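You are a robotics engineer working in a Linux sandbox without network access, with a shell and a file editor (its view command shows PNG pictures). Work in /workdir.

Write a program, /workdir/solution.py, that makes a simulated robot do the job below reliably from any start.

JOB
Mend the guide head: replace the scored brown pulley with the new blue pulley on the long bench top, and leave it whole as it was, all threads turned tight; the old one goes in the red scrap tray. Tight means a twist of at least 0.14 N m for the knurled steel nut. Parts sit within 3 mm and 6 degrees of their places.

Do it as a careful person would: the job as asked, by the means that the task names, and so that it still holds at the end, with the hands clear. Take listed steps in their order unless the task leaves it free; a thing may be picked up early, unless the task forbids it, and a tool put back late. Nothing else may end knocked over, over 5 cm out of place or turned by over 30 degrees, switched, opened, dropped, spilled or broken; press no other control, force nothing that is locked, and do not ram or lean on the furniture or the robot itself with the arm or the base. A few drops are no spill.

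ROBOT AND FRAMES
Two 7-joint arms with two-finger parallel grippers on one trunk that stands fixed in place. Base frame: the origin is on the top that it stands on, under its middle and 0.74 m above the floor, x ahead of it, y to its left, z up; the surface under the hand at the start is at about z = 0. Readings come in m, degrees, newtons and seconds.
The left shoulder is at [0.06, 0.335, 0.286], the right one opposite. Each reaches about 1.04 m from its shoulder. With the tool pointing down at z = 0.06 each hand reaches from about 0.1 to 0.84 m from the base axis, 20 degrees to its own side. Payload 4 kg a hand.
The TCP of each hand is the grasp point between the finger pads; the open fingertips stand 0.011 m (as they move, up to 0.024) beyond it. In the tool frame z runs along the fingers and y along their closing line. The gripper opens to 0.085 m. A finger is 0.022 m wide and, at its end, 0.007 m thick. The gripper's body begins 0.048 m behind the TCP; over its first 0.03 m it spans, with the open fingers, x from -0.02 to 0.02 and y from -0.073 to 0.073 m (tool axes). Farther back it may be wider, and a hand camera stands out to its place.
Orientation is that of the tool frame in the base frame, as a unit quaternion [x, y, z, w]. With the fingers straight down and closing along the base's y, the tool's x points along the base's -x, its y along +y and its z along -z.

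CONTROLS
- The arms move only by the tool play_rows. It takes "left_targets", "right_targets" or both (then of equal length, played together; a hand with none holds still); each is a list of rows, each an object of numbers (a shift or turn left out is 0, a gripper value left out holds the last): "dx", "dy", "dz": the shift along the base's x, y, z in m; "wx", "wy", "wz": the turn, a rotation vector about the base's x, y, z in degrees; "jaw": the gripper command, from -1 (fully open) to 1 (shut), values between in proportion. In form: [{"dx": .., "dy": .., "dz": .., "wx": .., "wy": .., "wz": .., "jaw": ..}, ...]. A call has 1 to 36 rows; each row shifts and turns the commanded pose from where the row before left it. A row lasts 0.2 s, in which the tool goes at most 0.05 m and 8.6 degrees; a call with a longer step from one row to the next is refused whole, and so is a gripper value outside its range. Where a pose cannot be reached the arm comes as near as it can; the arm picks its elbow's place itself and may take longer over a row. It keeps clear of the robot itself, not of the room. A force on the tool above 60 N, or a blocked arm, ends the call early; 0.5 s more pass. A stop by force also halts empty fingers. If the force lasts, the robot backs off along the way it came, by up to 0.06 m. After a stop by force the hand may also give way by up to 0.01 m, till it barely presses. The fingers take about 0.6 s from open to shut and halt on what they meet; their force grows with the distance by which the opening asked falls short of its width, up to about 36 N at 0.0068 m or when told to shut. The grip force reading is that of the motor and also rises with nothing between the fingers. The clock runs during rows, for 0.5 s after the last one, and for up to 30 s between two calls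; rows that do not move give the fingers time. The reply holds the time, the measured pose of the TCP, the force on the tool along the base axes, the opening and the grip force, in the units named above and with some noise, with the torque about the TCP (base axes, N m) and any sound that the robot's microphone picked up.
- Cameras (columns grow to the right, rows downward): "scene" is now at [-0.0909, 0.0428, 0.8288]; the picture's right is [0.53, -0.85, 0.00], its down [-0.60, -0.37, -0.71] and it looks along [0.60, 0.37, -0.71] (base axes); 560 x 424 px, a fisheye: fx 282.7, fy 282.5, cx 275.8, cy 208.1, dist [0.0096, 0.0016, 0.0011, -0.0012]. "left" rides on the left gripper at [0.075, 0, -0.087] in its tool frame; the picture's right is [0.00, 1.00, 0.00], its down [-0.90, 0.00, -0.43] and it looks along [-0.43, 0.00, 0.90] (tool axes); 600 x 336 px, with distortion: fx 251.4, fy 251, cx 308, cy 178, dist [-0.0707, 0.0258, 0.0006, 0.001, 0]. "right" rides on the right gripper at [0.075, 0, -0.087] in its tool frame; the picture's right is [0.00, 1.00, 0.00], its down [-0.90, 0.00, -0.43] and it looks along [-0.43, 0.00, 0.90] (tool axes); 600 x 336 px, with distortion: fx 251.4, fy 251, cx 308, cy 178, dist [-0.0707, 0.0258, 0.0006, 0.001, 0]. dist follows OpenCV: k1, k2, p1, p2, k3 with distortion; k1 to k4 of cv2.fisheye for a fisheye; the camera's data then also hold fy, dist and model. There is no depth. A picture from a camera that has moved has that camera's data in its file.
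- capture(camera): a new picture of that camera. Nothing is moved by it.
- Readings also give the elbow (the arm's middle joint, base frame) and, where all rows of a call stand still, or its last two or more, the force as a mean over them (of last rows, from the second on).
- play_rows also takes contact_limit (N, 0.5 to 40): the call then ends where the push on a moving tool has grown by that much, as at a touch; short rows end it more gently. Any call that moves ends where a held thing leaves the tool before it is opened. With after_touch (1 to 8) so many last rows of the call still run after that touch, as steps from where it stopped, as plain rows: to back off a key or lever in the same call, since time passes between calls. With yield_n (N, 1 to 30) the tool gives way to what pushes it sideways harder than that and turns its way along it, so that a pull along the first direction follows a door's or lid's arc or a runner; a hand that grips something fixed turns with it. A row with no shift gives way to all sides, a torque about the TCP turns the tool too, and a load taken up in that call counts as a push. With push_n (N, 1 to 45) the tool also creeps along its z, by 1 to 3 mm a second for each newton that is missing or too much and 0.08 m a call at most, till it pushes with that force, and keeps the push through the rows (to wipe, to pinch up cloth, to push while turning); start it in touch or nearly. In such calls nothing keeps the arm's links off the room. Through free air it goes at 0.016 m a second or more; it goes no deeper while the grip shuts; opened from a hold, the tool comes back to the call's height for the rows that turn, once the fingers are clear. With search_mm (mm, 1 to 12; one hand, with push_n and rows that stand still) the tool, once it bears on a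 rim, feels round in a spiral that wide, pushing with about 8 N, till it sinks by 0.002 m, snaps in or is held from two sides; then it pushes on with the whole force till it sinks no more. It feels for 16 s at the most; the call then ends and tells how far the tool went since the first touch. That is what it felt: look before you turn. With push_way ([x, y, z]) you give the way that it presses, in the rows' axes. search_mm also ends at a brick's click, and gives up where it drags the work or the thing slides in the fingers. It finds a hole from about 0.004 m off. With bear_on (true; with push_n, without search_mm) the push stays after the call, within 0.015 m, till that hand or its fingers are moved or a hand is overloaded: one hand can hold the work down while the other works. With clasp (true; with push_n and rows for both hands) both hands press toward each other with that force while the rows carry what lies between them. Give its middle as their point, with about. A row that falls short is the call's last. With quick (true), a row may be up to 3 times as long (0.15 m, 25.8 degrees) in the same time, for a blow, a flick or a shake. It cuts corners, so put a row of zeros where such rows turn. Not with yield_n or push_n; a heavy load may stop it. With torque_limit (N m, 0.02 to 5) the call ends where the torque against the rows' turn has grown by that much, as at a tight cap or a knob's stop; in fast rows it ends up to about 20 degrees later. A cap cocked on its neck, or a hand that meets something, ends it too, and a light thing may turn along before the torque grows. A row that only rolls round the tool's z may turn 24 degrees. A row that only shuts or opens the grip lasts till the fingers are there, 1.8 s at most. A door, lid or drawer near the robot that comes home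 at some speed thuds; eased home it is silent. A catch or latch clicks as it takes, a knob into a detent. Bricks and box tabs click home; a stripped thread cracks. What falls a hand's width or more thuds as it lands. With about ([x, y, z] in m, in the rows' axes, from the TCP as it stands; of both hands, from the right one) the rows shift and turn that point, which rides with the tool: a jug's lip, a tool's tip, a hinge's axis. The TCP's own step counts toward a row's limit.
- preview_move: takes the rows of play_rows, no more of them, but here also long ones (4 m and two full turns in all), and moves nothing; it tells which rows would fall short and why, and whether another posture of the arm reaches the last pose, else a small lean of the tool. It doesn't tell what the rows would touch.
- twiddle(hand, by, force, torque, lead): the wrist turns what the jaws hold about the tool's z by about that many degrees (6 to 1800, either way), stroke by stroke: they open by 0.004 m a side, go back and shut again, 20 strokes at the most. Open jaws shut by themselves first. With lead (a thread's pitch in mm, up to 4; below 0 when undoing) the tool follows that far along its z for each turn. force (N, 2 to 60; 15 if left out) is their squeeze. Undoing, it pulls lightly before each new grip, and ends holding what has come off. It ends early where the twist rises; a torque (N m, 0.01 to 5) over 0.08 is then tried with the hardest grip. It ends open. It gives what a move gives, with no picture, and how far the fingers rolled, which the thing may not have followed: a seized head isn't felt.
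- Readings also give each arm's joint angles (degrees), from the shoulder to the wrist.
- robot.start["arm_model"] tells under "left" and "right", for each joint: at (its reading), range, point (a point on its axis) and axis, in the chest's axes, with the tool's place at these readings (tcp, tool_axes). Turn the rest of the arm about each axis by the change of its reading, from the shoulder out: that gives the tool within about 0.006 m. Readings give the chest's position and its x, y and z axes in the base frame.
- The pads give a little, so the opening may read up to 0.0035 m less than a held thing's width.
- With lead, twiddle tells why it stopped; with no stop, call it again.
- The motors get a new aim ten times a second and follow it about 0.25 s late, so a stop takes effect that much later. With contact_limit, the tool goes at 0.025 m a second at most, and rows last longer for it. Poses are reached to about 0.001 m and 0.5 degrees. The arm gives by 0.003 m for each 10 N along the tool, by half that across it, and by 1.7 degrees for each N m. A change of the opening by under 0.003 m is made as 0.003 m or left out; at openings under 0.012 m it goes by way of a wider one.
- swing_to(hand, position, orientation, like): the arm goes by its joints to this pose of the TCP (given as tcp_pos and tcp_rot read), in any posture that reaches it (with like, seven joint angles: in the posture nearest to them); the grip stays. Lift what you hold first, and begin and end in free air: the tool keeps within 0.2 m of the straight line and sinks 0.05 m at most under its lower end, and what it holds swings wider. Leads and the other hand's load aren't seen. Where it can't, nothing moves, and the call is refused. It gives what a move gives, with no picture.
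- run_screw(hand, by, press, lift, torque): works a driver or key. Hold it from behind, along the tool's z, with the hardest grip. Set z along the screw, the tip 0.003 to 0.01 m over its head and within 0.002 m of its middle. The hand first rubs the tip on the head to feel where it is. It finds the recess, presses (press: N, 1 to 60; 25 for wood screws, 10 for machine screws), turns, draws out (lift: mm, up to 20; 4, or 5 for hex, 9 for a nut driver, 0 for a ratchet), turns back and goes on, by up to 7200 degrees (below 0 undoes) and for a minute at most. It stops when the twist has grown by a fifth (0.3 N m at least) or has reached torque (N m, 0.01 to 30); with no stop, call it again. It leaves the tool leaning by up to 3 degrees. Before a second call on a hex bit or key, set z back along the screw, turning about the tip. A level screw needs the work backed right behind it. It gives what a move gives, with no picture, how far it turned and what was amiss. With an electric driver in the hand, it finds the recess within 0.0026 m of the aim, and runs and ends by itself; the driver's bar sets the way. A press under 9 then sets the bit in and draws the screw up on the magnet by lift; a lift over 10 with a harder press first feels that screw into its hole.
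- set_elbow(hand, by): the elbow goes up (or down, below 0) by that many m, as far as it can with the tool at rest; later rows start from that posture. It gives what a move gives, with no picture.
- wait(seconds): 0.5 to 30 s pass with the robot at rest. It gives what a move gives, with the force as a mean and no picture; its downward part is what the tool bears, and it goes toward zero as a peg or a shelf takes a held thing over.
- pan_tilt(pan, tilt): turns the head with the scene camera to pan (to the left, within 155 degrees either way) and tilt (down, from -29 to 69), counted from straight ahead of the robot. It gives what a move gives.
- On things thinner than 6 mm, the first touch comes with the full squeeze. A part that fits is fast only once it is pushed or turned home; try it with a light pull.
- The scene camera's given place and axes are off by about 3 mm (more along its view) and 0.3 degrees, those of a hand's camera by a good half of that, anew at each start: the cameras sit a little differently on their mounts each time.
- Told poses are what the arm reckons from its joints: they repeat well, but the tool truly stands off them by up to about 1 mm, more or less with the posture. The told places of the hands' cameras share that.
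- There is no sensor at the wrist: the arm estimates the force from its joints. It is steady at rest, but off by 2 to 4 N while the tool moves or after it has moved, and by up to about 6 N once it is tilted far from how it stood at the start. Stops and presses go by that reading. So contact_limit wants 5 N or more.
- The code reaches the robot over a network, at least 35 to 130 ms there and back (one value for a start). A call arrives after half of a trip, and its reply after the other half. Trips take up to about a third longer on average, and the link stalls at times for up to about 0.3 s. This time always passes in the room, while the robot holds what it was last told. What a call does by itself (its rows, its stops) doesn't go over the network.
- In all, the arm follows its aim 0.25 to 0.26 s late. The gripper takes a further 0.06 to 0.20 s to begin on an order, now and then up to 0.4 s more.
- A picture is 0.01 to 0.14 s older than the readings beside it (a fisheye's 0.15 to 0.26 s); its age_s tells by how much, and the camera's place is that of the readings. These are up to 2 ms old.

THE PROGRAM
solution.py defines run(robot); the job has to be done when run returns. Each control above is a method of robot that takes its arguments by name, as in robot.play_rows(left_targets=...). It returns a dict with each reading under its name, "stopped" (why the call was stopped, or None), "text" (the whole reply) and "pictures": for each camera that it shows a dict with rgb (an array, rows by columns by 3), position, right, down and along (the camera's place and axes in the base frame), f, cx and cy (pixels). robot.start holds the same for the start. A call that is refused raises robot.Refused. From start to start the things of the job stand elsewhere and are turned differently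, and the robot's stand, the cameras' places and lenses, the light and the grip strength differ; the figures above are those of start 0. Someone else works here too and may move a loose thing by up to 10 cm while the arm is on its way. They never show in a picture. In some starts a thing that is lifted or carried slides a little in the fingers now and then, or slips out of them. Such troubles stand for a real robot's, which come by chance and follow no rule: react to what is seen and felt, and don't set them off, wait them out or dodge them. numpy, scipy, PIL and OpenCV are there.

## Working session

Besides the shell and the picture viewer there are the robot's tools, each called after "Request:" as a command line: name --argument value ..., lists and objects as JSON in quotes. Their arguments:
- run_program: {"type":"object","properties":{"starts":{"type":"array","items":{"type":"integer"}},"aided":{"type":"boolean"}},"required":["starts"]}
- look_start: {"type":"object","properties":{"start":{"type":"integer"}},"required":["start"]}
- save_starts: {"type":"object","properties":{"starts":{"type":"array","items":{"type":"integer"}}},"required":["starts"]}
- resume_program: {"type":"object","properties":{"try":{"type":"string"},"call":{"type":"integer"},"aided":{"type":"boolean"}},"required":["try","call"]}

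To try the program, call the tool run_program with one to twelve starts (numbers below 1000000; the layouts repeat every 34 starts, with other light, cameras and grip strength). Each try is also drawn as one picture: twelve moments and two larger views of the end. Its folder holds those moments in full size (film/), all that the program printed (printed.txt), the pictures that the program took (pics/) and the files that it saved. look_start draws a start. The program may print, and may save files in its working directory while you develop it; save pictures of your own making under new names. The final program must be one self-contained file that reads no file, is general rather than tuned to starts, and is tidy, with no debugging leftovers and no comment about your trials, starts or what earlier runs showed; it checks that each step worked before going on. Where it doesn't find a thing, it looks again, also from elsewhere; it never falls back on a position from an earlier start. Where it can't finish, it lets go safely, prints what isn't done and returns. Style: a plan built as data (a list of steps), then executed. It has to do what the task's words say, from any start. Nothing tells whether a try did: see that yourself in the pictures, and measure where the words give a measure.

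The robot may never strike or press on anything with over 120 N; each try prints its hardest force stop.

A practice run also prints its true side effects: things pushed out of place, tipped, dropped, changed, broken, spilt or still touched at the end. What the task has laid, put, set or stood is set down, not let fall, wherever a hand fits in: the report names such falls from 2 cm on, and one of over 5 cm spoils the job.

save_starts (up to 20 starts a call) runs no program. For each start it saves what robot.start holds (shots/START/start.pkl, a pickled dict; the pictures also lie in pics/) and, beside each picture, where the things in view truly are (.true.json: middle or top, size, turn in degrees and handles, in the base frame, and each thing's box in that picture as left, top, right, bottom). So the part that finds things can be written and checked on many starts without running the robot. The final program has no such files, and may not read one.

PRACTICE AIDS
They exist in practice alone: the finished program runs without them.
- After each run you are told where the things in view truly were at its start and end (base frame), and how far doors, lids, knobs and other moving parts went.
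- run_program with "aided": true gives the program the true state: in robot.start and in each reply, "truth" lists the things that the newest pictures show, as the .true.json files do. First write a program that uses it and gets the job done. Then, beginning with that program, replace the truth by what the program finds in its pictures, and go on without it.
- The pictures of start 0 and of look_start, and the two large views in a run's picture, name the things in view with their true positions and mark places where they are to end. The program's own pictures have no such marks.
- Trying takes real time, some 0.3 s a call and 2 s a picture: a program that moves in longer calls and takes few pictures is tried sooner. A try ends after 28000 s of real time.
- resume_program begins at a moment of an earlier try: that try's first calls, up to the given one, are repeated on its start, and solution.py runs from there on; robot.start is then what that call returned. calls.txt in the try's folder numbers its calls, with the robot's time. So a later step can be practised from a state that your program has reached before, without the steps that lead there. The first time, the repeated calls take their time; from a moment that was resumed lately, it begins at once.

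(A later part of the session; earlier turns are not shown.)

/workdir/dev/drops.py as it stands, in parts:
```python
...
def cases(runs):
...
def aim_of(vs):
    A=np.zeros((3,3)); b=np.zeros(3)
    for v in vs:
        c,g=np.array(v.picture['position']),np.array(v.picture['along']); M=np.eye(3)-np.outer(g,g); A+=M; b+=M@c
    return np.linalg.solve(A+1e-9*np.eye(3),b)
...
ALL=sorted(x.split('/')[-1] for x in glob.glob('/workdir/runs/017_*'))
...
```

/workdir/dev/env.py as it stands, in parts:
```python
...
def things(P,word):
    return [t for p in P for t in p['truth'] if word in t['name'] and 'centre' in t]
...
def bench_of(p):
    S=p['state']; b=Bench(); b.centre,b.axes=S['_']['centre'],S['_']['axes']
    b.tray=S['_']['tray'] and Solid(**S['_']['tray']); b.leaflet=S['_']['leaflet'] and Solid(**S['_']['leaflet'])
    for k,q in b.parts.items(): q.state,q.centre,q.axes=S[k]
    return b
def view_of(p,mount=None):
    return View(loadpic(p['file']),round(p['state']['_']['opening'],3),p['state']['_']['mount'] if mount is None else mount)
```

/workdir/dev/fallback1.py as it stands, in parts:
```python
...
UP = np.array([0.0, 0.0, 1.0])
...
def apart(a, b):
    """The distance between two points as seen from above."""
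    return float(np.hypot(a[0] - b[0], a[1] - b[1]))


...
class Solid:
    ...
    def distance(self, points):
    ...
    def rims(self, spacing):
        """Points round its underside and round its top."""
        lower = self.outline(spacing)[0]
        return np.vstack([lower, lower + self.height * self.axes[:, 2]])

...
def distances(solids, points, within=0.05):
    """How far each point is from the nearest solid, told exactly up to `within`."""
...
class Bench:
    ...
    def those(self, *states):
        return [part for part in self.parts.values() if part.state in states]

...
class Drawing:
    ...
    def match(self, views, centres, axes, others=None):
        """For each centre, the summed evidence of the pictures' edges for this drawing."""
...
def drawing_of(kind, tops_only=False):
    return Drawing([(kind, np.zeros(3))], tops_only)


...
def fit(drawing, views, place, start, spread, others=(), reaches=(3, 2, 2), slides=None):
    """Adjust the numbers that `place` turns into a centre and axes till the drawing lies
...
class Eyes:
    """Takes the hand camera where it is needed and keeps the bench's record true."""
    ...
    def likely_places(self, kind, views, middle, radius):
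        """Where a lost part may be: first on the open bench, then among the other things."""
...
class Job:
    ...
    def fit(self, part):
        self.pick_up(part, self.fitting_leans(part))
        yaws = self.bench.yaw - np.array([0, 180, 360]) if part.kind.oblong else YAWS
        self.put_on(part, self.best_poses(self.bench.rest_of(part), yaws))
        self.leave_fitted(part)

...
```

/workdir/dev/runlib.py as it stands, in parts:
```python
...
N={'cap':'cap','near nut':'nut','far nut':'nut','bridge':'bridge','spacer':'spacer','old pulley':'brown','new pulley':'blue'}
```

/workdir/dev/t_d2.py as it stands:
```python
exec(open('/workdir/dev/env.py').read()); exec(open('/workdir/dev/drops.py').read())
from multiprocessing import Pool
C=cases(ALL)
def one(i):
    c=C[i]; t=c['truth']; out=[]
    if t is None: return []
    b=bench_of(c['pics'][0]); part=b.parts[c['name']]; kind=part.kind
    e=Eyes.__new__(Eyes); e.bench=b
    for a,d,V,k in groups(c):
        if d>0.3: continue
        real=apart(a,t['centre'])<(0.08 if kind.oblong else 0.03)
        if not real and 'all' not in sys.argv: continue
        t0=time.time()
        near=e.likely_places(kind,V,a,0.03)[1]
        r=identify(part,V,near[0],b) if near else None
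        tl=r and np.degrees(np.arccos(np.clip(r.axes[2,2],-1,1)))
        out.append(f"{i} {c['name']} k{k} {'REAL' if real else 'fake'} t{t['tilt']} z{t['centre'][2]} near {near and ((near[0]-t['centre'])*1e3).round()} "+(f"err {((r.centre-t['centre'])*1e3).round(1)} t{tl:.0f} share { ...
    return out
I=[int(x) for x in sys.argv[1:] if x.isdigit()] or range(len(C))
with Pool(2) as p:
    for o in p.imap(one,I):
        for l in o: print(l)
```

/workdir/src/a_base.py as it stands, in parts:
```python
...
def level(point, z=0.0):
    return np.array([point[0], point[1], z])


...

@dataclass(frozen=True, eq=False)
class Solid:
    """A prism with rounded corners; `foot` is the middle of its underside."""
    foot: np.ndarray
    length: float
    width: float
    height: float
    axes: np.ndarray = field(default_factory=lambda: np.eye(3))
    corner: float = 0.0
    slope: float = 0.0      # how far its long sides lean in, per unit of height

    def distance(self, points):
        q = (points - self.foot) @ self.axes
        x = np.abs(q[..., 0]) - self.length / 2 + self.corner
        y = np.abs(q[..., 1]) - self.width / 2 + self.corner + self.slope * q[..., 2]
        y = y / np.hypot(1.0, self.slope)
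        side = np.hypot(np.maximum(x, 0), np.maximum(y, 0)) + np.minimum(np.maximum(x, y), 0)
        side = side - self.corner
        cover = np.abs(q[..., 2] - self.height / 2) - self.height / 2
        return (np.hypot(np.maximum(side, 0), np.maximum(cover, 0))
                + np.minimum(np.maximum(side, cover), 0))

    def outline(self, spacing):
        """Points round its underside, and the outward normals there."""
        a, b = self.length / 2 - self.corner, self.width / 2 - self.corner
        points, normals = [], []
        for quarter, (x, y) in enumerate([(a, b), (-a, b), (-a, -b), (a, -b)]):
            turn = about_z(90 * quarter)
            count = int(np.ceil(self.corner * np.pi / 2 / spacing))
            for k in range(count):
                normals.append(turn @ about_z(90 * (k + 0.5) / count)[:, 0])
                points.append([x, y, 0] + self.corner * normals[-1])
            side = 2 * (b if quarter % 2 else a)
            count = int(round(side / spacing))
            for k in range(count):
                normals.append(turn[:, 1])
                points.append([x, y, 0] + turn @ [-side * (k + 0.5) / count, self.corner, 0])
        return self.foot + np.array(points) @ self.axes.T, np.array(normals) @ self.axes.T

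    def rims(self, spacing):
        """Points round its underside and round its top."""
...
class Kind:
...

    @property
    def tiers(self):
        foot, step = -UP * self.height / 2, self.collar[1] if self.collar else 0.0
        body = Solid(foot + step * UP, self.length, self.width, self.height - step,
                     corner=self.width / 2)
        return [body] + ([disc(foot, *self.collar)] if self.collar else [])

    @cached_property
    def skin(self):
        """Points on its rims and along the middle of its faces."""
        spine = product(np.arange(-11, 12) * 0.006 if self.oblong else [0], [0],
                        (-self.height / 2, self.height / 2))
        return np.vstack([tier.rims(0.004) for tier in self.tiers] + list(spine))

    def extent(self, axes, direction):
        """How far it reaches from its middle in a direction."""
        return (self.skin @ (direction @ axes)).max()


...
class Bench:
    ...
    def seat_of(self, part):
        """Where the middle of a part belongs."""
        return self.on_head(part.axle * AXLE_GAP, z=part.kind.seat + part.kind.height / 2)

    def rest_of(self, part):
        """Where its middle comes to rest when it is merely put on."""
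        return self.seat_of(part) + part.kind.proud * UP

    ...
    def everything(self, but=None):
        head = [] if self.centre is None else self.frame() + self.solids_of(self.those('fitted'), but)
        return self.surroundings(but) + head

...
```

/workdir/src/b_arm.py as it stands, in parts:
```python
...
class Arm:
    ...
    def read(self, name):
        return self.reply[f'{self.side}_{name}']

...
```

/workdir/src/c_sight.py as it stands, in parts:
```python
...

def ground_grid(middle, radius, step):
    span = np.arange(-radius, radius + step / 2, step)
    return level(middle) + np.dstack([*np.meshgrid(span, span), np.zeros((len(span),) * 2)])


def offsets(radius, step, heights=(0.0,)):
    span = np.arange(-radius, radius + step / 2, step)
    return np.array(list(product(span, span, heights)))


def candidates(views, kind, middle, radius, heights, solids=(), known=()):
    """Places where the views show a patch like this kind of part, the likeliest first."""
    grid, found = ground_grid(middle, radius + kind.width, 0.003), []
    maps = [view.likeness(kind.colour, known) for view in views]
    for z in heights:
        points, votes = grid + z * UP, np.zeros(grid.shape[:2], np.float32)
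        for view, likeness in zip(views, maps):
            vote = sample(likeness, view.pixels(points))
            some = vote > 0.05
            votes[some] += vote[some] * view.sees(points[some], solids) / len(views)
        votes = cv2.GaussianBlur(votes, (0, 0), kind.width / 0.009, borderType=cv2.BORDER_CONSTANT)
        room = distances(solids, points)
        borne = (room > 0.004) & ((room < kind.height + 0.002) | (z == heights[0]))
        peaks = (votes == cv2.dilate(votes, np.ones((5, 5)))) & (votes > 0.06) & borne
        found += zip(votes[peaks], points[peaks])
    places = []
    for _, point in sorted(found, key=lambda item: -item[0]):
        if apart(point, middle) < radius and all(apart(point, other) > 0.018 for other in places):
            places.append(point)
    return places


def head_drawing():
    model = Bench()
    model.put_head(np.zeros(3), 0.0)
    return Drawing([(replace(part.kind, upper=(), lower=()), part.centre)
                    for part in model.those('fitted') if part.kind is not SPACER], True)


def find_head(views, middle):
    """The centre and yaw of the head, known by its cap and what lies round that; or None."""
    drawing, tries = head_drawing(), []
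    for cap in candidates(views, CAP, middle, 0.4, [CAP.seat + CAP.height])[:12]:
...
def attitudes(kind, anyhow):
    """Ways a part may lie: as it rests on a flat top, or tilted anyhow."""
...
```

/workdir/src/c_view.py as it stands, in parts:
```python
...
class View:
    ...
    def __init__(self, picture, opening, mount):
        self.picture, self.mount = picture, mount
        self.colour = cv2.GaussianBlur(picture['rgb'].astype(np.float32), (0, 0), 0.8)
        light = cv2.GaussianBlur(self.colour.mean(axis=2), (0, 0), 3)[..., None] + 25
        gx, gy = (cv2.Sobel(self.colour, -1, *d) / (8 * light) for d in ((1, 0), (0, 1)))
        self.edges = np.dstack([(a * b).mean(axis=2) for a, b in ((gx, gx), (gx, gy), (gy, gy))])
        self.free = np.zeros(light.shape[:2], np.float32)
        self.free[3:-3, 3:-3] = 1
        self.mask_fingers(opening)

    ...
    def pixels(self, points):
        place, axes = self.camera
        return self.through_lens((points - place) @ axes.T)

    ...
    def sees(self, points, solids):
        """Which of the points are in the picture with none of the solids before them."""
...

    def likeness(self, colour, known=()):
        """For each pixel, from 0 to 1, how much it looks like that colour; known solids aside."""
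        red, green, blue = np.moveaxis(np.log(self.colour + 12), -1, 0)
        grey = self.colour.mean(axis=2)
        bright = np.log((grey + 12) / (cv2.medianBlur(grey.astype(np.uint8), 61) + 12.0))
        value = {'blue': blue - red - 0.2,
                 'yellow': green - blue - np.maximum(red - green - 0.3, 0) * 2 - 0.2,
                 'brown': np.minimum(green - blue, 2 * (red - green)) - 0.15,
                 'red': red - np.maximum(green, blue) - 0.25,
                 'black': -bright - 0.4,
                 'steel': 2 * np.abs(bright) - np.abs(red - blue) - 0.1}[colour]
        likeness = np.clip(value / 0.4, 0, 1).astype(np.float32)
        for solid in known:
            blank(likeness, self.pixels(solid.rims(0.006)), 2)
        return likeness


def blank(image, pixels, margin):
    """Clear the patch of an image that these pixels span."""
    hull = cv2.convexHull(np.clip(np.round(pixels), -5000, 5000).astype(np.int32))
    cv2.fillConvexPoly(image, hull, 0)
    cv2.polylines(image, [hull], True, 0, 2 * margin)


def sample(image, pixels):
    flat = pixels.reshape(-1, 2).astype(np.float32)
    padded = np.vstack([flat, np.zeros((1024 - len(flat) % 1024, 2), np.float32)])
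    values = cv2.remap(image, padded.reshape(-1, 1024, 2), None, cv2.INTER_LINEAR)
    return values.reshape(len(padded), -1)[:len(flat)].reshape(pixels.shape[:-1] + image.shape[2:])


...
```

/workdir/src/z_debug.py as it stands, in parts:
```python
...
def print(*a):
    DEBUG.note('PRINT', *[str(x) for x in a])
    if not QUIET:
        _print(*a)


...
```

View /workdir/dev/g.png

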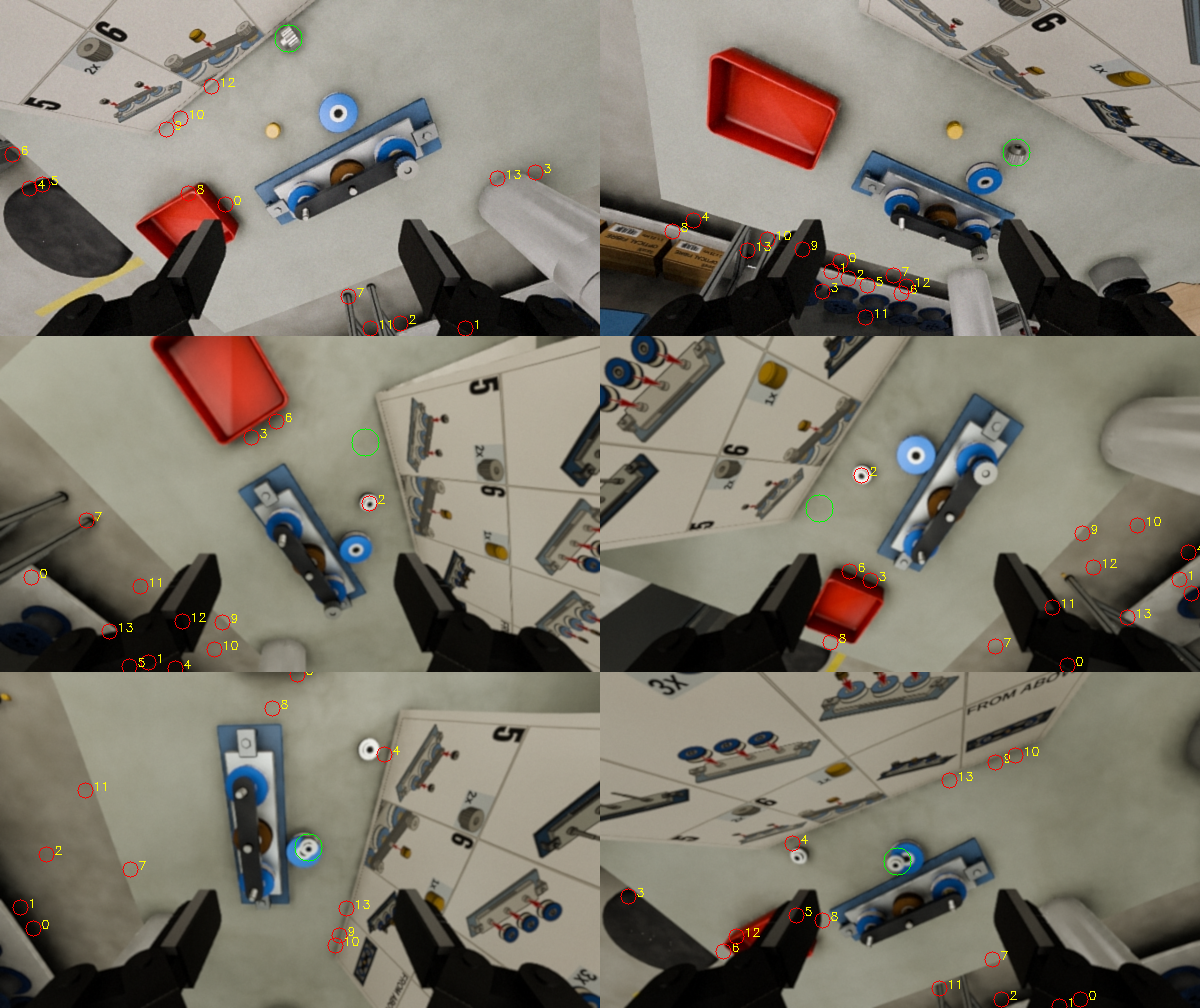

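```bash
cd /workdir; python3 - <<'E'
p='src/c_view.py'; s=open(p).read()
old=s[s.index("    def likeness(self, colour, known=()):"):s.index("def blank(")]
new='''    def likeness(self, colour):
        """For each pixel, from 0 to 1, how much it looks like that colour."""
        if colour not in self.colours:
            tone = np.log(self.colour + 12)
            red, green, blue = np.moveaxis(tone - np.median(tone[self.free > 0], axis=0), -1, 0)
            value = {'blue': blue - red - 0.25,
                     'yellow': green - blue - np.maximum(red - green - 0.3, 0) * 2 - 0.2,
                     'brown': np.minimum(green - blue, 2 * (red - green)) - 0.15,
                     'red': red - np.maximum(green, blue) - 0.25,
                     'black': np.minimum(-1.6 * green - 0.4, 1 - 5 * np.abs(blue - red - 0.07)),
                     'steel': 8 * np.sqrt(self.edges[..., 0] + self.edges[..., 2]) - 0.05
                     - np.maximum(np.abs(blue - red) - 0.15, 0) * 2}[colour]
            self.colours[colour] = np.clip(value / 0.4, 0, 1).astype(np.float32)
        return self.colours[colour]


'''
s=s.replace(old,new)
s=s.replace("self.picture, self.mount = picture, mount","self.picture, self.mount, self.colours = picture, mount, {}")
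open(p,'w').write(s)
p='src/c_sight.py'; s=open(p).read()
old=s[s.index("def candidates("):s.index("def head_drawing")]
new='''def candidates(views, kind, middle, radius, heights, solids=(), known=()):
    """Places where the views agree on a patch like this kind of part, the likeliest first."""
    grid, found = ground_grid(middle, radius + 2 * kind.width, 0.003), []
    maps = [view.likeness(kind.colour).copy() for view in views]
    for (view, likeness), solid in product(zip(views, maps), known):
        blank(likeness, view.pixels(solid.rims(0.006)), 2)
    for z in heights:
        points, votes, shown = grid + z * UP, [], []
        for view, likeness in zip(views, maps):
            vote = sample(likeness * view.free, view.pixels(points))
            votes.append(blur(vote, kind.width / 0.009) - blur(vote, kind.width / 0.003))
        votes = np.sqrt(np.maximum(votes, 0))
        total = votes.sum(axis=0)
        peaks = (total == cv2.dilate(total, np.ones((5, 5)))) & (total > 0.2)
        room = distances(solids, points[peaks], 0.06)
        shown = np.array([view.sees(points[peaks], solids) for view in views])
        worth = (votes[:, peaks] * shown).sum(axis=0) / (shown.sum(axis=0) + 1)
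        borne = (room > -0.01) & ((room < kind.height + 0.002) | (z == heights[0]))
        nearness = 1 / (1 + (np.linalg.norm((points[peaks] - middle)[:, :2], axis=1) / 0.3) ** 2)
        found += zip((worth * nearness)[borne], points[peaks][borne])
    places = []
    for worth, point in sorted(found, key=lambda item: -item[0]):
        if worth > 0.08 and apart(point, middle) < radius and all(apart(point, other) > 0.018 for other in places):
            places.append(point)
    return places


def blur(image, sigma):
    return cv2.GaussianBlur(image, (0, 0), sigma, borderType=cv2.BORDER_CONSTANT)


'''
s=s.replace(old,new)
open(p,'w').write(s)
E
cat > dev/t_d1.py <<'E'
exec(open('/workdir/dev/env.py').read()); exec(open('/workdir/dev/drops.py').read())
C=cases(ALL); res={}
for i,c in enumerate(C):
    t=c['truth']
    if t is None or (sys.argv[1:] and not any(w in c['name'] for w in sys.argv[1:])): continue
    T=things(c['pics'][:3],N[c['name']]); t=min(T,key=lambda x:apart(x['centre'],t['centre'])) if T else t
    b=bench_of(c['pics'][0]); part=b.parts[c['name']]; kind=part.kind
    V=[view_of(p) for p in c['pics'][:3]]
    e=Eyes.__new__(Eyes); e.bench=b; t0=time.time()
    A,B=e.likely_places(kind,V,part.centre,0.45)
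    rk=lambda X:next((k for k,x in enumerate(X) if apart(x,t['centre'])<(0.075 if kind.oblong else 0.02)),'-')
    res.setdefault(c['name'].split()[-1],[]).append(f"#{i}{'^' if t['centre'][2]>0.026 else ''}:{rk(A)},{rk(B)}")
for k,v in res.items(): print(k,' '.join(v))
print(time.time()-t0)
E
python3 dev/t_d1.py
```

```text
cap #0^:-,0 #1:0,0 #11^:-,0 #12^:-,0 #19:0,0 #20:0,1 #37^:-,0 #38:0,0 #46^:-,0 #47:0,0
nut #2:6,25 #3:0,1 #4^:-,0 #5:1,6 #14:0,0 #22^:-,0 #29:0,0 #30:0,0 #31^:-,0 #40:0,0 #48:7,26 #49:0,3
bridge #6:0,0 #7:0,0 #23:0,0 #24:0,0 #32^:6,0 #33^:3,0 #41:0,0 #50:0,0 #51:0,0
spacer #8:1,5 #25:0,3 #34:0,0 #42:0,5 #43^:-,0 #52:1,1 #53^:-,1
pulley #9:0,0 #10:0,0 #17:0,0 #18^:-,0 #26:0,0 #35:0,0 #36:-,- #44^:-,0 #45:0,0 #54^:-,0 #55:2,3
0.37442469596862793
```

```bash
cd /workdir; python3 - <<'E'
p='src/a_base.py'; s=open(p).read()
s=s.replace('''    def extent(self, axes, direction):''','''    @cached_property
    def core(self):
        """Points well inside it."""
        body = self.tiers[0]
        inner = replace(body, foot=body.foot + body.height / 2 * UP, length=self.length - 0.3 * self.width,
                        width=0.7 * self.width, corner=0.35 * self.width)
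        return inner.outline(self.length / 6 if not self.oblong else 0.015)[0]

    def extent(self, axes, direction):''').replace("self.length / 6 if not self.oblong else 0.015","min(self.length / 4, 0.015)")
open(p,'w').write(s)
p='src/c_sight.py'; s=open(p).read()
old=s[s.index("@dataclass(frozen=True, eq=False)\nclass Reading"):]
new='''@dataclass(frozen=True, eq=False)
class Reading:
    """One way to read some views as a part."""
    centre: np.ndarray
    axes: np.ndarray
    share: float            # of its lines that lie on edges
    fill: float             # how much of it has the right colour
    evidence: float


def fill_of(kind, views, centres, axes):
    """For each centre, how much of the part would have its colour. Steel takes any."""
    if kind.colour == 'steel':
        return np.ones(len(centres))
    pixels = [view.pixels(centres[:, None] + kind.core @ axes.T) for view in views]
    shown = np.hstack([sample(view.free, at) for view, at in zip(views, pixels)])
    like = np.hstack([sample(view.likeness(kind.colour), at) for view, at in zip(views, pixels)])
    return (shown * like).sum(axis=1) / (shown.sum(axis=1) + 1)


def read_as(kind, centre, axes, views, solids, freedom, tops_only=False):
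    """Read the views as a part that lies about like this.

    `freedom` tells how far it may shift along the base's axes and turn about them.
    """
    def place(numbers):
        return numbers[:3], Rotation.from_rotvec(numbers[3:], degrees=True).as_matrix() @ axes

    drawing = drawing_of(kind, tops_only)
    numbers, share = fit(drawing, views, place, [*centre, 0, 0, 0], np.array(freedom), solids)
    centre, axes = place(numbers)
    return Reading(centre, axes, share, fill_of(kind, views, centre[None], axes)[0],
                   drawing.match(views, centre[None], axes, solids)[0])


def rough_readings(kind, views, near, solids, anyhow):
    """The centre and axes of the best place for each attitude, the best first."""
    drawing, options, tries = drawing_of(kind), [], []
    reach, step = (0.006, 0.003) if kind.oblong else (0.25 * kind.width + 0.006, 0.002)
    shifts = offsets(reach, step, np.arange(-0.012, 0.007, 0.003) if anyhow else [0])
    slides = np.arange(-0.075, 0.076, 0.005) if kind.oblong else np.zeros(1)
    for axes in attitudes(kind, anyhow):
        middle = near if anyhow else level(near, kind.extent(axes, -UP))
        centres = (middle + shifts + slides[:, None, None] * axes[:, 0]).reshape(-1, 3)
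        if fill_of(kind, views, middle + slides[:, None] * axes[:, 0], axes).max() > 0.3:
            options.append((fill_of(kind, views, centres, axes), centres, axes))
    enough = 0.85 * max((fills.max() for fills, _, _ in options), default=0)
    for fills, centres, axes in options:
        if fills.max() >= enough:
            centres = centres[fills >= enough]
            evidence = drawing.match(views, centres, axes, solids)
            tries.append((evidence.max(), centres[evidence.argmax()], axes))
    return [item[1:] for item in sorted(tries, key=lambda item: -item[0])]


def has_room(kind, reading, solids):
    points = reading.centre + np.vstack([kind.skin, kind.core]) @ reading.axes.T
    return distances(solids, points).min() > -0.0045


def identify(part, views, near, bench):
    """The best reading of the views as this part near that place, or None."""
    kind, solids = part.kind, bench.everything()
    resting = rough_readings(kind, views, near, solids, False)[:6]
    if apart(near, bench.seat_of(part)) < kind.length:
        resting.append((bench.rest_of(part), bench.axes))
    propped = rough_readings(kind, views, near, solids, True)[:8]
    rated = []
    for weight, ways, freedom in ((1.0, resting, RESTING), (0.85, propped, PROPPED)):
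        readings = (read_as(kind, *way, views, solids, freedom) for way in ways)
        rated += [(reading.evidence * reading.fill * weight, reading)
                  for reading in readings if has_room(kind, reading, solids)]
    return max(rated, key=lambda item: item[0], default=(0, None))[1]
'''
s=s.replace(old,new)
s=s.replace('''def ground_grid(''','''# How freely a part is shifted and turned to fit the pictures.
LEVEL = (0.005, 0.005, 1e-6, 1e-3, 1e-3, 5)
RESTING = (0.005, 0.005, 0.0005, 1e-3, 1e-3, 5)
PROPPED = (0.003, 0.003, 0.002, 5, 5, 5)


def ground_grid(''',1)
open(p,'w').write(s)
E
sed -i 's/share {r.share:.2f} ev/share {r.share:.2f} fill {r.fill:.2f} ev/; s/for l in o: print(l)/for l in o: print(l,flush=True)/; s/if not real and .all. not in sys.argv: continue/if real==("fake" in sys.argv): continue/' dev/t_d2.py
OMP_NUM_THREADS=1 python3 dev/t_d2.py | sed 's/ REAL//; s/  */ /g'
```

```text
0 cap k9 t0 z0.077 near [-6. 2. -5.] err [-4.5 1.9 -2.2] t41 share 0.50 fill 0.81 ev 22 1.1s
1 cap k3 t180 z0.008 near [0. 2. 4.] err [ 0.2 1. -1. ] t180 share 0.82 fill 0.92 ev 72 1.8s
2 far nut k15 t90 z0.013 near [ 1. -3. 1.] err [-0.4 -0.3 -0.8] t90 share 0.59 fill 1.00 ev 36 4.7s
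3 far nut k18 t90 z0.013 near [-0. 0. 1.] err [-0. -0.2 -1.1] t90 share 0.66 fill 1.00 ev 35 4.7s
4 far nut k6 t90 z0.082 near [-3. 2. -8.] err [-0.1 0.5 -1.1] t91 share 0.64 fill 1.00 ev 49 4.3s
5 near nut k12 t90 z0.013 near [ 1. -3. 1.] err [-0.1 -0.1 -0.5] t90 share 0.57 fill 1.00 ev 30 4.5s
5 near nut k20 t90 z0.013 near [ 1. -6. 1.] err [ 0.2 -0.3 -0.8] t90 share 0.71 fill 1.00 ev 46 4.4s
6 bridge k3 t0 z0.005 near [4. 4. 2.] err [ 0.4 -0.1 -1.3] t0 share 1.00 fill 0.88 ev 107 12.0s
6 bridge k6 t0 z0.005 near [28. 56. 2.] err [ 0.4 -0.1 -1.4] t0 share 1.00 fill 0.94 ev 94 7.5s
6 bridge k9 t0 z0.005 near [] None 0.1s
7 bridge k3 t17 z0.02 near [ 41. 50. -13.] err [ 0.7 -0.3 -0.3] t15 share 0.88 fill 0.98 ev 85 13.0s
7 bridge k6 t17 z0.02 near [-43. -46. -13.] err [ 0.3 10.8 -6.1] t90 share 0.32 fill 0.83 ev 1 19.0s
7 bridge k12 t17 z0.02 near [ 38. 47. -13.] err [ 0.4 0.2 -0.1] t11 share 0.75 fill 0.98 ev 82 12.1s
7 bridge k21 t17 z0.02 near [ 14. 18. -13.] err [ 0.2 0.1 -0.6] t18 share 0.81 fill 0.95 ev 87 17.0s
8 spacer k19 t90 z0.008 near [-3. 0. 2.] err [-0.5 0.6 -0.2] t90 share 0.67 fill 0.81 ev 63 1.1s
9 old pulley k3 t0 z0.009 near [1. 0. 5.] err [ 1. -0.2 0.3] t0 share 0.98 fill 0.95 ev 165 1.4s
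9 old pulley k6 t0 z0.009 near [2. 1. 5.] err [ 1.1 -0.2 0.2] t0 share 0.99 fill 0.95 ev 164 1.4s
9 old pulley k21 t0 z0.009 near [ 2. -1. 5.] err [ 0.9 -0.2 0.2] t0 share 0.97 fill 0.95 ev 165 1.5s
10 old pulley k3 t0 z0.009 near [5. 2. 5.] err [-2.3 0.6 0.7] t11 share 0.54 fill 0.78 ev 63 0.8s
11 cap k6 t180 z0.077 near [-0. -1. -5.] err [-1.2 0.1 -0.8] t179 share 0.79 fill 0.93 ev 78 1.4smultiprocessing.pool.RemoteTraceback: 
"""
Traceback (most recent call last):
  File "/workdir/dev/t_d2.py", line 14, in one
    near=e.likely_places(kind,V,a,0.03)[1]
         ~~~~~~~~~~~~~~~^^^^^^^^^^^^^^^
  File "/workdir/src/e_eyes.py", line 121, in likely_places
    return (candidates(views, kind, middle, radius, heights[:1], solids,
            ~~~~~~~~~~^^^^^^^^^^^^^^^^^^^^^^^^^^^^^^^^^^^^^^^^^^^^^^^^^^
  File "/workdir/src/c_sight.py", line 35, in candidates
    room = distances(solids, points[peaks], 0.06)
  File "/workdir/src/a_base.py", line 128, in distances
    low, high = flat.min(axis=0), flat.max(axis=0)
                ~~~~~~~~^^^^^^^^
ValueError: zero-size array to reduction operation minimum which has no identity
"""

The above exception was the direct cause of the following exception:

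Traceback (most recent call last):
  File "/workdir/dev/t_d2.py", line 21, in <module>
    for o in p.imap(one,I):
             ~~~~~~^^^^^^^
ValueError: zero-size array to reduction operation minimum which has no identity
```

```bash
cd /workdir; python3 - <<'E'
p='src/a_base.py'; s=open(p).read()
s=s.replace("low, high = flat.min(axis=0), flat.max(axis=0)","low, high = flat.min(axis=0, initial=9.0), flat.max(axis=0, initial=-9.0)")
open(p,'w').write(s)
p='src/c_sight.py'; s=open(p).read()
s=s.replace("enough = 0.85 * max(","enough = 0.75 * max(")
open(p,'w').write(s)
E
OMP_NUM_THREADS=1 python3 dev/t_d2.py | sed 's/ REAL//; s/  */ /g; s/ share / s/; s/ fill / f/; s/near \[[^]]*\]//' > dev/o1.txt; cat dev/o1.txt
```

```text
0 cap k9 t0 z0.077  err [ 0.1 -0.2 -0.4] t1 s0.89 f0.68 ev 52 1.3s
1 cap k3 t180 z0.008  err [ 0.2 1. -1. ] t180 s0.82 f0.92 ev 72 1.8s
2 far nut k15 t90 z0.013  err [-0.4 -0.3 -0.8] t90 s0.59 f1.00 ev 36 4.4s
3 far nut k18 t90 z0.013  err [-0. -0.2 -1.1] t90 s0.66 f1.00 ev 35 4.5s
4 far nut k6 t90 z0.082  err [-0.1 0.5 -1.1] t91 s0.64 f1.00 ev 49 3.8s
5 near nut k12 t90 z0.013  err [-0.1 -0.1 -0.5] t90 s0.57 f1.00 ev 30 4.1s
5 near nut k20 t90 z0.013  err [ 0.2 -0.3 -0.8] t90 s0.71 f1.00 ev 46 4.3s
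6 bridge k3 t0 z0.005  err [ 0.4 -0.1 -1.3] t0 s1.00 f0.88 ev 107 11.3s
6 bridge k6 t0 z0.005  err [ 0.4 -0.1 -1.4] t0 s1.00 f0.94 ev 94 7.4s
6 bridge k9 t0 z0.005  None 0.1s
7 bridge k3 t17 z0.02  err [ 0.7 -0.3 -0.3] t15 s0.88 f0.98 ev 85 12.7s
7 bridge k6 t17 z0.02  err [-40.6 44. 44.2] t0 s0.19 f0.03 ev -21 17.4s
7 bridge k12 t17 z0.02  err [ 0.4 0.2 -0.1] t11 s0.75 f0.98 ev 82 12.8s
7 bridge k21 t17 z0.02  err [ 0.2 0.1 -0.6] t18 s0.81 f0.95 ev 87 17.8s
8 spacer k19 t90 z0.008  err [-0.5 0.6 -0.2] t90 s0.67 f0.81 ev 63 1.0s
9 old pulley k3 t0 z0.009  err [ 1. -0.2 0.3] t0 s0.98 f0.95 ev 165 1.7s
9 old pulley k6 t0 z0.009  err [ 1.1 -0.2 0.2] t0 s0.99 f0.95 ev 164 1.6s
9 old pulley k21 t0 z0.009  err [ 0.9 -0.2 0.2] t0 s0.97 f0.95 ev 165 1.6s
10 old pulley k3 t0 z0.009  err [-1.1 0.7 -0.6] t1 s0.89 f0.72 ev 111 0.9s
11 cap k6 t180 z0.077  err [-1.2 0.1 -0.8] t179 s0.79 f0.93 ev 78 1.4s
12 cap k3 t0 z0.078  None 1.5s
14 near nut k3 t180 z0.009  err [-0.7 0.3 -0.2] t180 s0.79 f1.00 ev 105 4.3s
17 old pulley k6 t15 z0.015  err [-1.1 -0. 0.6] t14 s0.86 f0.88 ev 153 2.0s
18 old pulley k6 t142 z0.044  err [-1. 0.2 0.1] t38 s0.83 f0.83 ev 143 2.0s
19 cap k3 t180 z0.008  err [-0.4 0.2 -1.2] t180 s0.72 f0.93 ev 73 1.5s
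20 cap k3 t180 z0.008  err [-1.2 0.6 -0.9] t180 s0.67 f0.97 ev 73 2.0s
22 near nut k18 t0 z0.078  err [ 4.3 7.4 -24.8] t140 s0.39 f1.00 ev 22 3.8s
23 bridge k3 t0 z0.005  err [-64.3 53.1 59.3] t0 s0.24 f0.00 ev -12 13.1s
23 bridge k9 t0 z0.005  err [-63.9 53.8 59.6] t0 s0.09 f0.03 ev -40 19.9s
23 bridge k21 t0 z0.005  err [-63.8 54.5 59.5] t0 s0.10 f0.03 ev -42 25.0s
24 bridge k3 t0 z0.005  err [-6. 5.6 -0.6] t0 s0.39 f0.73 ev 29 14.9s
24 bridge k12 t0 z0.005  None 0.1s
24 bridge k27 t0 z0.005  None 0.1s
25 spacer k12 t180 z0.006  err [-0.9 0.3 -1.5] t0 s0.75 f0.64 ev 85 1.3s
26 old pulley k3 t0 z0.009  err [-0.8 0.4 -0.3] t0 s0.92 f0.81 ev 162 2.0s
29 far nut k36 t180 z0.009  err [ 0.4 0.3 -1.6] t180 s0.71 f1.00 ev 102 4.3s
30 near nut k15 t0 z0.009  err [ 1.2 0.5 -0.6] t0 s0.73 f1.00 ev 77 4.3s
31 near nut k36 t180 z0.027  err [ 0.8 0.7 -0.8] t177 s0.62 f1.00 ev 76 4.9s
32 bridge k6 t0 z0.065  err [ 0.5 0.2 -1. ] t0 s0.79 f0.90 ev 79 14.6s
33 bridge k24 t0 z0.065  err [ 0.1 -0.3 -1.3] t0 s0.64 f0.92 ev 68 16.4s
34 spacer k3 t90 z0.008  err [-0.9 -1.1 -2.7] t0 s0.39 f0.76 ev 40 1.2s
34 spacer k27 t90 z0.008  err [-0.3 -0.5 -2.2] t0 s0.48 f0.80 ev 37 1.2s
35 old pulley k3 t121 z0.025  err [ 0. 0.3 -0.2] t59 s0.79 f0.79 ev 133 1.6s
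37 cap k6 t0 z0.078  err [ 0.6 -1. 0.3] t0 s0.92 f0.88 ev 57 1.5s
38 cap k3 t180 z0.008  err [ 0. -0.5 -1. ] t180 s0.78 f0.93 ev 76 1.7s
40 near nut k3 t180 z0.009  err [-0.3 -0.5 -1. ] t180 s0.80 f1.00 ev 86 4.5s
41 bridge k9 t0 z0.005  err [ 0.3 -0.7 -0.8] t0 s0.89 f0.98 ev 86 14.3s
42 spacer k3 t90 z0.008  err [ 0.3 -0.1 0.4] t90 s0.73 f0.93 ev 59 1.1s
43 spacer k3 t90 z0.03  err [ 0.3 -0.1 -0.6] t89 s0.75 f0.88 ev 43 1.3s
44 old pulley k6 t0 z0.039  err [-0.4 -0.7 -0.1] t0 s0.88 f0.83 ev 136 2.1s
45 old pulley k3 t180 z0.009  err [-0.4 -0.5 0.4] t0 s0.99 f0.95 ev 165 1.6s
46 cap k3 t0 z0.077  err [ 0.1 0. -0.3] t1 s0.87 f0.91 ev 55 1.4s
47 cap k3 t90 z0.009  err [2.1 0.7 0.2] t90 s0.56 f0.97 ev 42 1.6s
47 cap k27 t90 z0.009  err [ 1.5 0. -0.1] t90 s0.62 f0.97 ev 48 1.7s
48 far nut k3 t90 z0.013  err [ 0.1 0.9 -1.5] t90 s0.75 f1.00 ev 52 3.6s
49 near nut k3 t49 z0.012  err [-0. 0.5 -1.2] t50 s0.73 f1.00 ev 45 4.3s
49 near nut k30 t49 z0.012  err [-17.7 -32.9 -0.9] t90 s0.30 f1.00 ev -9 4.4s
50 bridge k3 t0 z0.005  err [-0.1 -0.5 1.5] t29 s0.78 f0.92 ev 86 13.8s
50 bridge k9 t0 z0.005  None 0.1s
50 bridge k12 t0 z0.005  None 0.1s
51 bridge k3 t0 z0.005  err [ 0.2 -0.2 -0.9] t0 s0.97 f0.96 ev 101 13.3s
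52 spacer k6 t180 z0.006  err [ 0.2 0.2 -0.2] t0 s0.96 f0.64 ev 94 1.2s
53 spacer k6 t90 z0.056  err [-0. 0.2 0.9] t90 s0.57 f0.94 ev 41 1.0s
53 spacer k15 t90 z0.056  err [-0.2 -0.3 0.2] t94 s0.59 f0.90 ev 44 1.1s
54 old pulley k6 t127 z0.047  err [0.9 1.1 0.2] t53 s0.90 f0.68 ev 142 1.5s
55 old pulley k12 t0 z0.009  err [-0.2 1. 0.5] t0 s0.96 f0.92 ev 162 1.7s
```

```bash
cd /workdir; cat > dev/t_d7.py <<'E'
exec(open('/workdir/dev/env.py').read()); exec(open('/workdir/dev/drops.py').read())
C=cases(ALL)
for a in sys.argv[1:]:
    i,k=map(int,a.split(':')); c=C[i]; b=bench_of(c['pics'][0]); part=b.parts[c['name']]; kind=part.kind
    V=[view_of(p) for p in c['pics'][k:k+3]]; tc=np.array(c['truth']['centre']); S=b.everything()
    e=Eyes.__new__(Eyes); e.bench=b
    near=e.likely_places(kind,V,aim_of(V),0.03+kind.length/2)[1]
    print(a,c['name'],tc,c['truth']['tilt'],c['truth']['yaw'],'near',[((n-tc)*1e3).round() for n in near],[(p.name,p.state,p.centre.round(3)) for p in b.those('loose')])
    for anyhow in (False,True):
        for way in rough_readings(kind,V,near[0],S,anyhow)[:4]:
            r=read_as(kind,*way,V,S,PROPPED if anyhow else RESTING)
            pts=r.centre+np.vstack([kind.skin,kind.core])@r.axes.T
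            w=min(S,key=lambda s:s.distance(pts).min())
            print('  ',anyhow,((r.centre-tc)*1e3).round(1),r.axes[:,2].round(2),f'{r.share:.2f} {r.fill:.2f} {r.evidence:.0f}',round(w.distance(pts).min(),4),w.foot.round(3),w.length)
E
python3 dev/t_d7.py 12:3 22:18 23:21 24:27 34:3 50:3 47:3
```

```text
12:3 cap [0.333 0.346 0.078] 0 -168.0 near [array([-18.,  12., -30.]), array([ 12., -12., -30.]), array([-3., -0.,  6.])] [('new pulley', 'loose', array([0.186, 0.337, 0.009]))]
   False [-20.5   2.9 -70.5] [0. 0. 1.] 0.00 0.49 0 -0.009 [0.332 0.346 0.   ] 0.206
   False [-22.5   0.9 -68.9] [1. 0. 0.] 0.00 0.49 0 -0.0109 [0.332 0.346 0.   ] 0.206
   False [-22.5   0.9 -68.9] [0.96 0.29 0.  ] 0.00 0.49 0 -0.0109 [0.332 0.346 0.   ] 0.206
   False [-22.5   0.9 -68.9] [0.83 0.56 0.  ] 0.00 0.49 0 -0.0109 [0.332 0.346 0.   ] 0.206
   True [-14.7  10.5 -37.8] [ 0.83 -0.55  0.01] 0.78 0.94 15 -0.0085 [0.332 0.346 0.03 ] 0.05
   True [-20.1   6.2 -37.4] [-0.56  0.77 -0.31] 0.67 0.86 12 -0.0088 [0.332 0.346 0.03 ] 0.05
   True [-20.5   5.3 -36.7] [-0.96  0.28 -0.05] 0.71 0.87 15 -0.0082 [0.332 0.346 0.03 ] 0.05
   True [-18.5   4.9 -36.6] [ 0.96 -0.28  0.06] 0.68 0.81 14 -0.0081 [0.332 0.346 0.03 ] 0.05
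22:18 near nut [0.262 0.359 0.078] 0 -89.0 near [array([ -9., -16.,   8.]), array([ -3.,  14., -28.]), array([30., 26.,  8.]), array([ 42.,  -4., -52.]), array([ 27., -16.,  -4.])] [('new pulley', 'loose', array([0.375, 0.354, 0.009])), ('cap', 'loose', array([0.282, 0.482, 0.008]))]
   False [-21.4 -28.5 -69. ] [0. 0. 1.] 0.00 1.00 0 -0.0118 [0.296 0.383 0.   ] 0.206
   False [-21.4 -28.5 -65.9] [1. 0. 0.] 0.00 1.00 0 -0.0119 [0.296 0.383 0.   ] 0.206
   False [-21.4 -28.5 -65.9] [0.96 0.29 0.  ] 0.00 1.00 0 -0.0119 [0.296 0.383 0.   ] 0.206
   False [-21.4 -28.5 -65.9] [0.83 0.56 0.  ] 0.00 1.00 0 -0.0119 [0.296 0.383 0.   ] 0.206
   True [-2.3 -2.8 -0.2] [0.18 0.36 0.91] 0.42 1.00 55 -0.0023 [0.296 0.383 0.06 ] 0.164
   True [ 0.8 -3.3 -1.3] [-0.08  0.37  0.92] 0.42 1.00 50 -0.0035 [0.296 0.383 0.06 ] 0.164
   True [ 2.2 -3.7 -0.9] [-0.28  0.42  0.86] 0.40 1.00 36 -0.0034 [0.296 0.383 0.06 ] 0.164
   True [-6.1 -3.6  2. ] [0.61 0.44 0.66] 0.38 1.00 22 -0.0004 [0.296 0.383 0.06 ] 0.164
23:21 bridge [0.36  0.328 0.005] 0 -125.0 near [array([-35., -51.,   2.]), array([37., 54.,  2.]), array([10.,  6., 14.]), array([-20.,  78.,  26.]), array([103., -30.,  14.]), array([-65.,  21.,  38.]), array([-89.,  27.,  26.]), array([-47.,  33.,  26.]), array([-89., -36.,   2.]), array([-86.,  -9.,  26.]), array([-26.,  96.,  86.]), array([-80.,  75.,  50.]), array([ 25., -30.,   2.]), array([ 55., -15.,   2.]), array([-110.,    3.,   74.])] [('new pulley', 'loose', array([0.375, 0.354, 0.009])), ('cap', 'loose', array([0.282, 0.482, 0.008]))]
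   False [ 0.9  0.3 -1.6] [-0. -0.  1.] 0.91 0.99 75 -0.0079 [0.375 0.354 0.   ] 0.05
   False [ 0.9  0.3 -1.6] [-0. -0.  1.] 0.91 0.99 75 -0.0079 [0.375 0.354 0.   ] 0.05
   False [ 0.3  0.8 -1.4] [0. 0. 1.] 0.64 0.99 62 -0.0081 [0.375 0.354 0.   ] 0.05
   False [ 2.1 -0.8 -1.3] [-0. -0.  1.] 0.53 0.98 56 -0.0082 [0.375 0.354 0.   ] 0.05
   True [ 0.8  0.1 -1.7] [ 0.01 -0.01  1.  ] 0.94 0.99 74 -0.0083 [0.375 0.354 0.   ] 0.05
   True [ 0.7  0.1 -1.4] [-0.25  0.16  0.96] 0.93 0.98 65 -0.0083 [0.375 0.354 0.   ] 0.05
   True [1.4 0.1 0.8] [ 0.36 -0.25  0.9 ] 0.89 0.99 74 -0.0084 [0.375 0.354 0.   ] 0.05
   True [-3.2 -7.1  1.5] [-0.36  0.1   0.93] 0.59 0.91 38 -0.0123 [ 0.   0.  -0.1] 4.0
24:27 bridge [0.313 0.319 0.005] 0 -134.0 near [array([-47., -46.,   2.]), array([37., 41., 14.]), array([67., -7.,  2.]), array([-32.,  35.,  38.]), array([10., 44., 38.]), array([97., -7.,  2.]), array([-77., -16.,  38.]), array([-98., -31.,  26.]), array([ 7., 92., 38.]), array([ 25., 104.,  74.]), array([-107.,   26.,    2.]), array([-89.,  44.,   2.])] [('new pulley', 'loose', array([0.375, 0.354, 0.009])), ('cap', 'loose', array([0.282, 0.482, 0.008]))]
   False [-2.  -0.8 -2.4] [0. 0. 1.] 0.78 0.98 37 -0.0071 [0.375 0.354 0.   ] 0.05
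   False [-2.3  0.1 -1.2] [-0. -0.  1.] 0.58 0.98 67 -0.0083 [0.375 0.354 0.   ] 0.05
   False [-1.9  0.5 -0. ] [0. 0. 1.] 0.40 0.98 48 -0.0085 [0.375 0.354 0.   ] 0.05
   False [-4.4  3.  -0.6] [-0. -0.  1.] 0.32 0.81 26 -0.0063 [0.375 0.354 0.   ] 0.05
   True [-3.2 -0.9 -0.9] [-0.04  0.    1.  ] 0.65 0.98 62 -0.0073 [0.375 0.354 0.   ] 0.05
   True [-1.2  0.4  2.7] [ 0.31 -0.33  0.89] 0.71 0.97 69 -0.0087 [0.375 0.354 0.   ] 0.05
   True [-1.7  0.5 -0.8] [-0.16  0.13  0.98] 0.58 0.98 55 -0.0068 [0.375 0.354 0.   ] 0.05
   True [-1.5  0.7  1.8] [-0.03  0.05  1.  ] 0.43 0.97 51 -0.0077 [0.375 0.354 0.   ] 0.05
34:3 spacer [0.242 0.397 0.008] 90 -38.0 near [array([-0.,  1.,  2.])] [('new pulley', 'loose', array([0.354, 0.277, 0.009])), ('bridge', 'loose', array([0.306, 0.459, 0.004])), ('near nut', 'loose', array([0.369, 0.281, 0.027])), ('far nut', 'loose', array([0.511, 0.317, 0.009]))]
   False [-0.9 -1.1 -2.7] [-0. -0.  1.] 0.39 0.76 40 -0.0007 [ 0.   0.  -0.1] 4.0
   False [ 0.6 -0.1 -1.2] [ 0.62  0.78 -0.  ] 0.70 0.84 34 -0.0021 [ 0.   0.  -0.1] 4.0
   False [ 0.7 -0.1 -1.2] [-0.62 -0.79  0.  ] 0.71 0.85 34 -0.002 [ 0.   0.  -0.1] 4.0
   False [ 0.6  0.  -1.2] [-0.63 -0.78  0.  ] 0.70 0.85 33 -0.002 [ 0.   0.  -0.1] 4.0
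   True [-0.8 -1.  -2.9] [-0.04 -0.06  1.  ] 0.45 0.76 36 -0.0016 [ 0.   0.  -0.1] 4.0
   True [-1.4 -0.2 -2.1] [ 0.57 -0.28  0.77] 0.42 0.74 33 -0.0044 [ 0.   0.  -0.1] 4.0
   True [2.5 1.2 1.8] [ 0.11 -0.34  0.93] 0.35 0.75 30 -0.0042 [0.306 0.459 0.   ] 0.164
   True [-1.2 -2.3 -3.6] [0.15 0.31 0.94] 0.49 0.71 28 -0.0044 [ 0.   0.  -0.1] 4.0
50:3 bridge [0.397 0.35  0.005] 0 -131.0 near [array([-26., -28.,   2.]), array([-125.,  -13.,   38.]), array([-89.,  -1.,  26.]), array([  31., -106.,    2.]), array([  10., -133.,    2.]), array([-113.,  -43.,    2.]), array([-98., -25.,   2.]), array([-119.,   11.,   74.]), array([-35.,  56.,  50.]), array([-56.,  17.,   2.]), array([-41.,  32.,   2.])] [('new pulley', 'loose', array([0.15 , 0.445, 0.009])), ('near nut', 'loose', array([0.116, 0.328, 0.012])), ('far nut', 'loose', array([0.122, 0.335, 0.012])), ('cap', 'loose', array([0.445, 0.384, 0.009]))]
   False [ 0.2  1.  -0.9] [0. 0. 1.] 0.97 0.90 96 -0.0063 [0.445 0.384 0.001] 0.0185
   False [ 0.2  1.  -0.9] [0. 0. 1.] 0.97 0.90 96 -0.0063 [0.445 0.384 0.001] 0.0185
   False [-0.7  0.6 -0.5] [-0. -0.  1.] 0.36 0.93 57 -0.0074 [0.445 0.384 0.001] 0.0185
   False [ 0.5  1.2 -0.5] [0. 0. 1.] 0.40 0.92 76 -0.0045 [0.445 0.384 0.001] 0.0185
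   True [ 0.2  1.  -0.9] [-0.02  0.02  1.  ] 0.98 0.90 97 -0.0061 [0.445 0.384 0.001] 0.0185
   True [ 0.1 -0.2  1.4] [ 0.37 -0.31  0.88] 0.78 0.91 88 -0.0034 [ 0.   0.  -0.1] 4.0
   True [0.7 2.7 1.8] [-0.36  0.31  0.88] 0.79 0.91 84 -0.0059 [0.445 0.384 0.001] 0.0185
   True [-0.3  1.8 -3.1] [ 0.59 -0.5   0.63] 0.84 0.92 48 -0.0103 [ 0.   0.  -0.1] 4.0
47:3 cap [0.445 0.384 0.009] 90 -85.0 near [array([0., 0., 3.])] [('new pulley', 'loose', array([0.15 , 0.445, 0.009]))]
   False [ 0.1  0.2 -0.2] [-0.99 -0.13  0.  ] 0.61 0.97 36 -0.0003 [ 0.   0.  -0.1] 4.0
   False [2.4 0.2 0. ] [ 1.    0.01 -0.  ] 0.58 0.97 41 -0.0 [ 0.   0.  -0.1] 4.0
   False [2.  0.6 0.1] [ 0.99  0.15 -0.  ] 0.54 0.97 40 0.0 [ 0.   0.  -0.1] 4.0
   False [-0.4 -0.3 -0.7] [-0.  0.  1.] 0.46 0.97 30 0.0008 [ 0.   0.  -0.1] 4.0
   True [ 0.   0.2 -0.2] [-0.99 -0.08  0.07] 0.64 0.97 39 -0.0009 [ 0.   0.  -0.1] 4.0
   True [ 1.9  0.2 -0.3] [ 1.    0.03 -0.08] 0.65 0.97 45 -0.001 [ 0.   0.  -0.1] 4.0
   True [ 1.9  0.5 -0.1] [ 0.99  0.11 -0.07] 0.63 0.97 43 -0.0007 [ 0.   0.  -0.1] 4.0
   True [0.9 0.3 0.5] [ 0.97  0.09 -0.21] 0.65 0.97 42 -0.0009 [ 0.   0.  -0.1] 4.0
```

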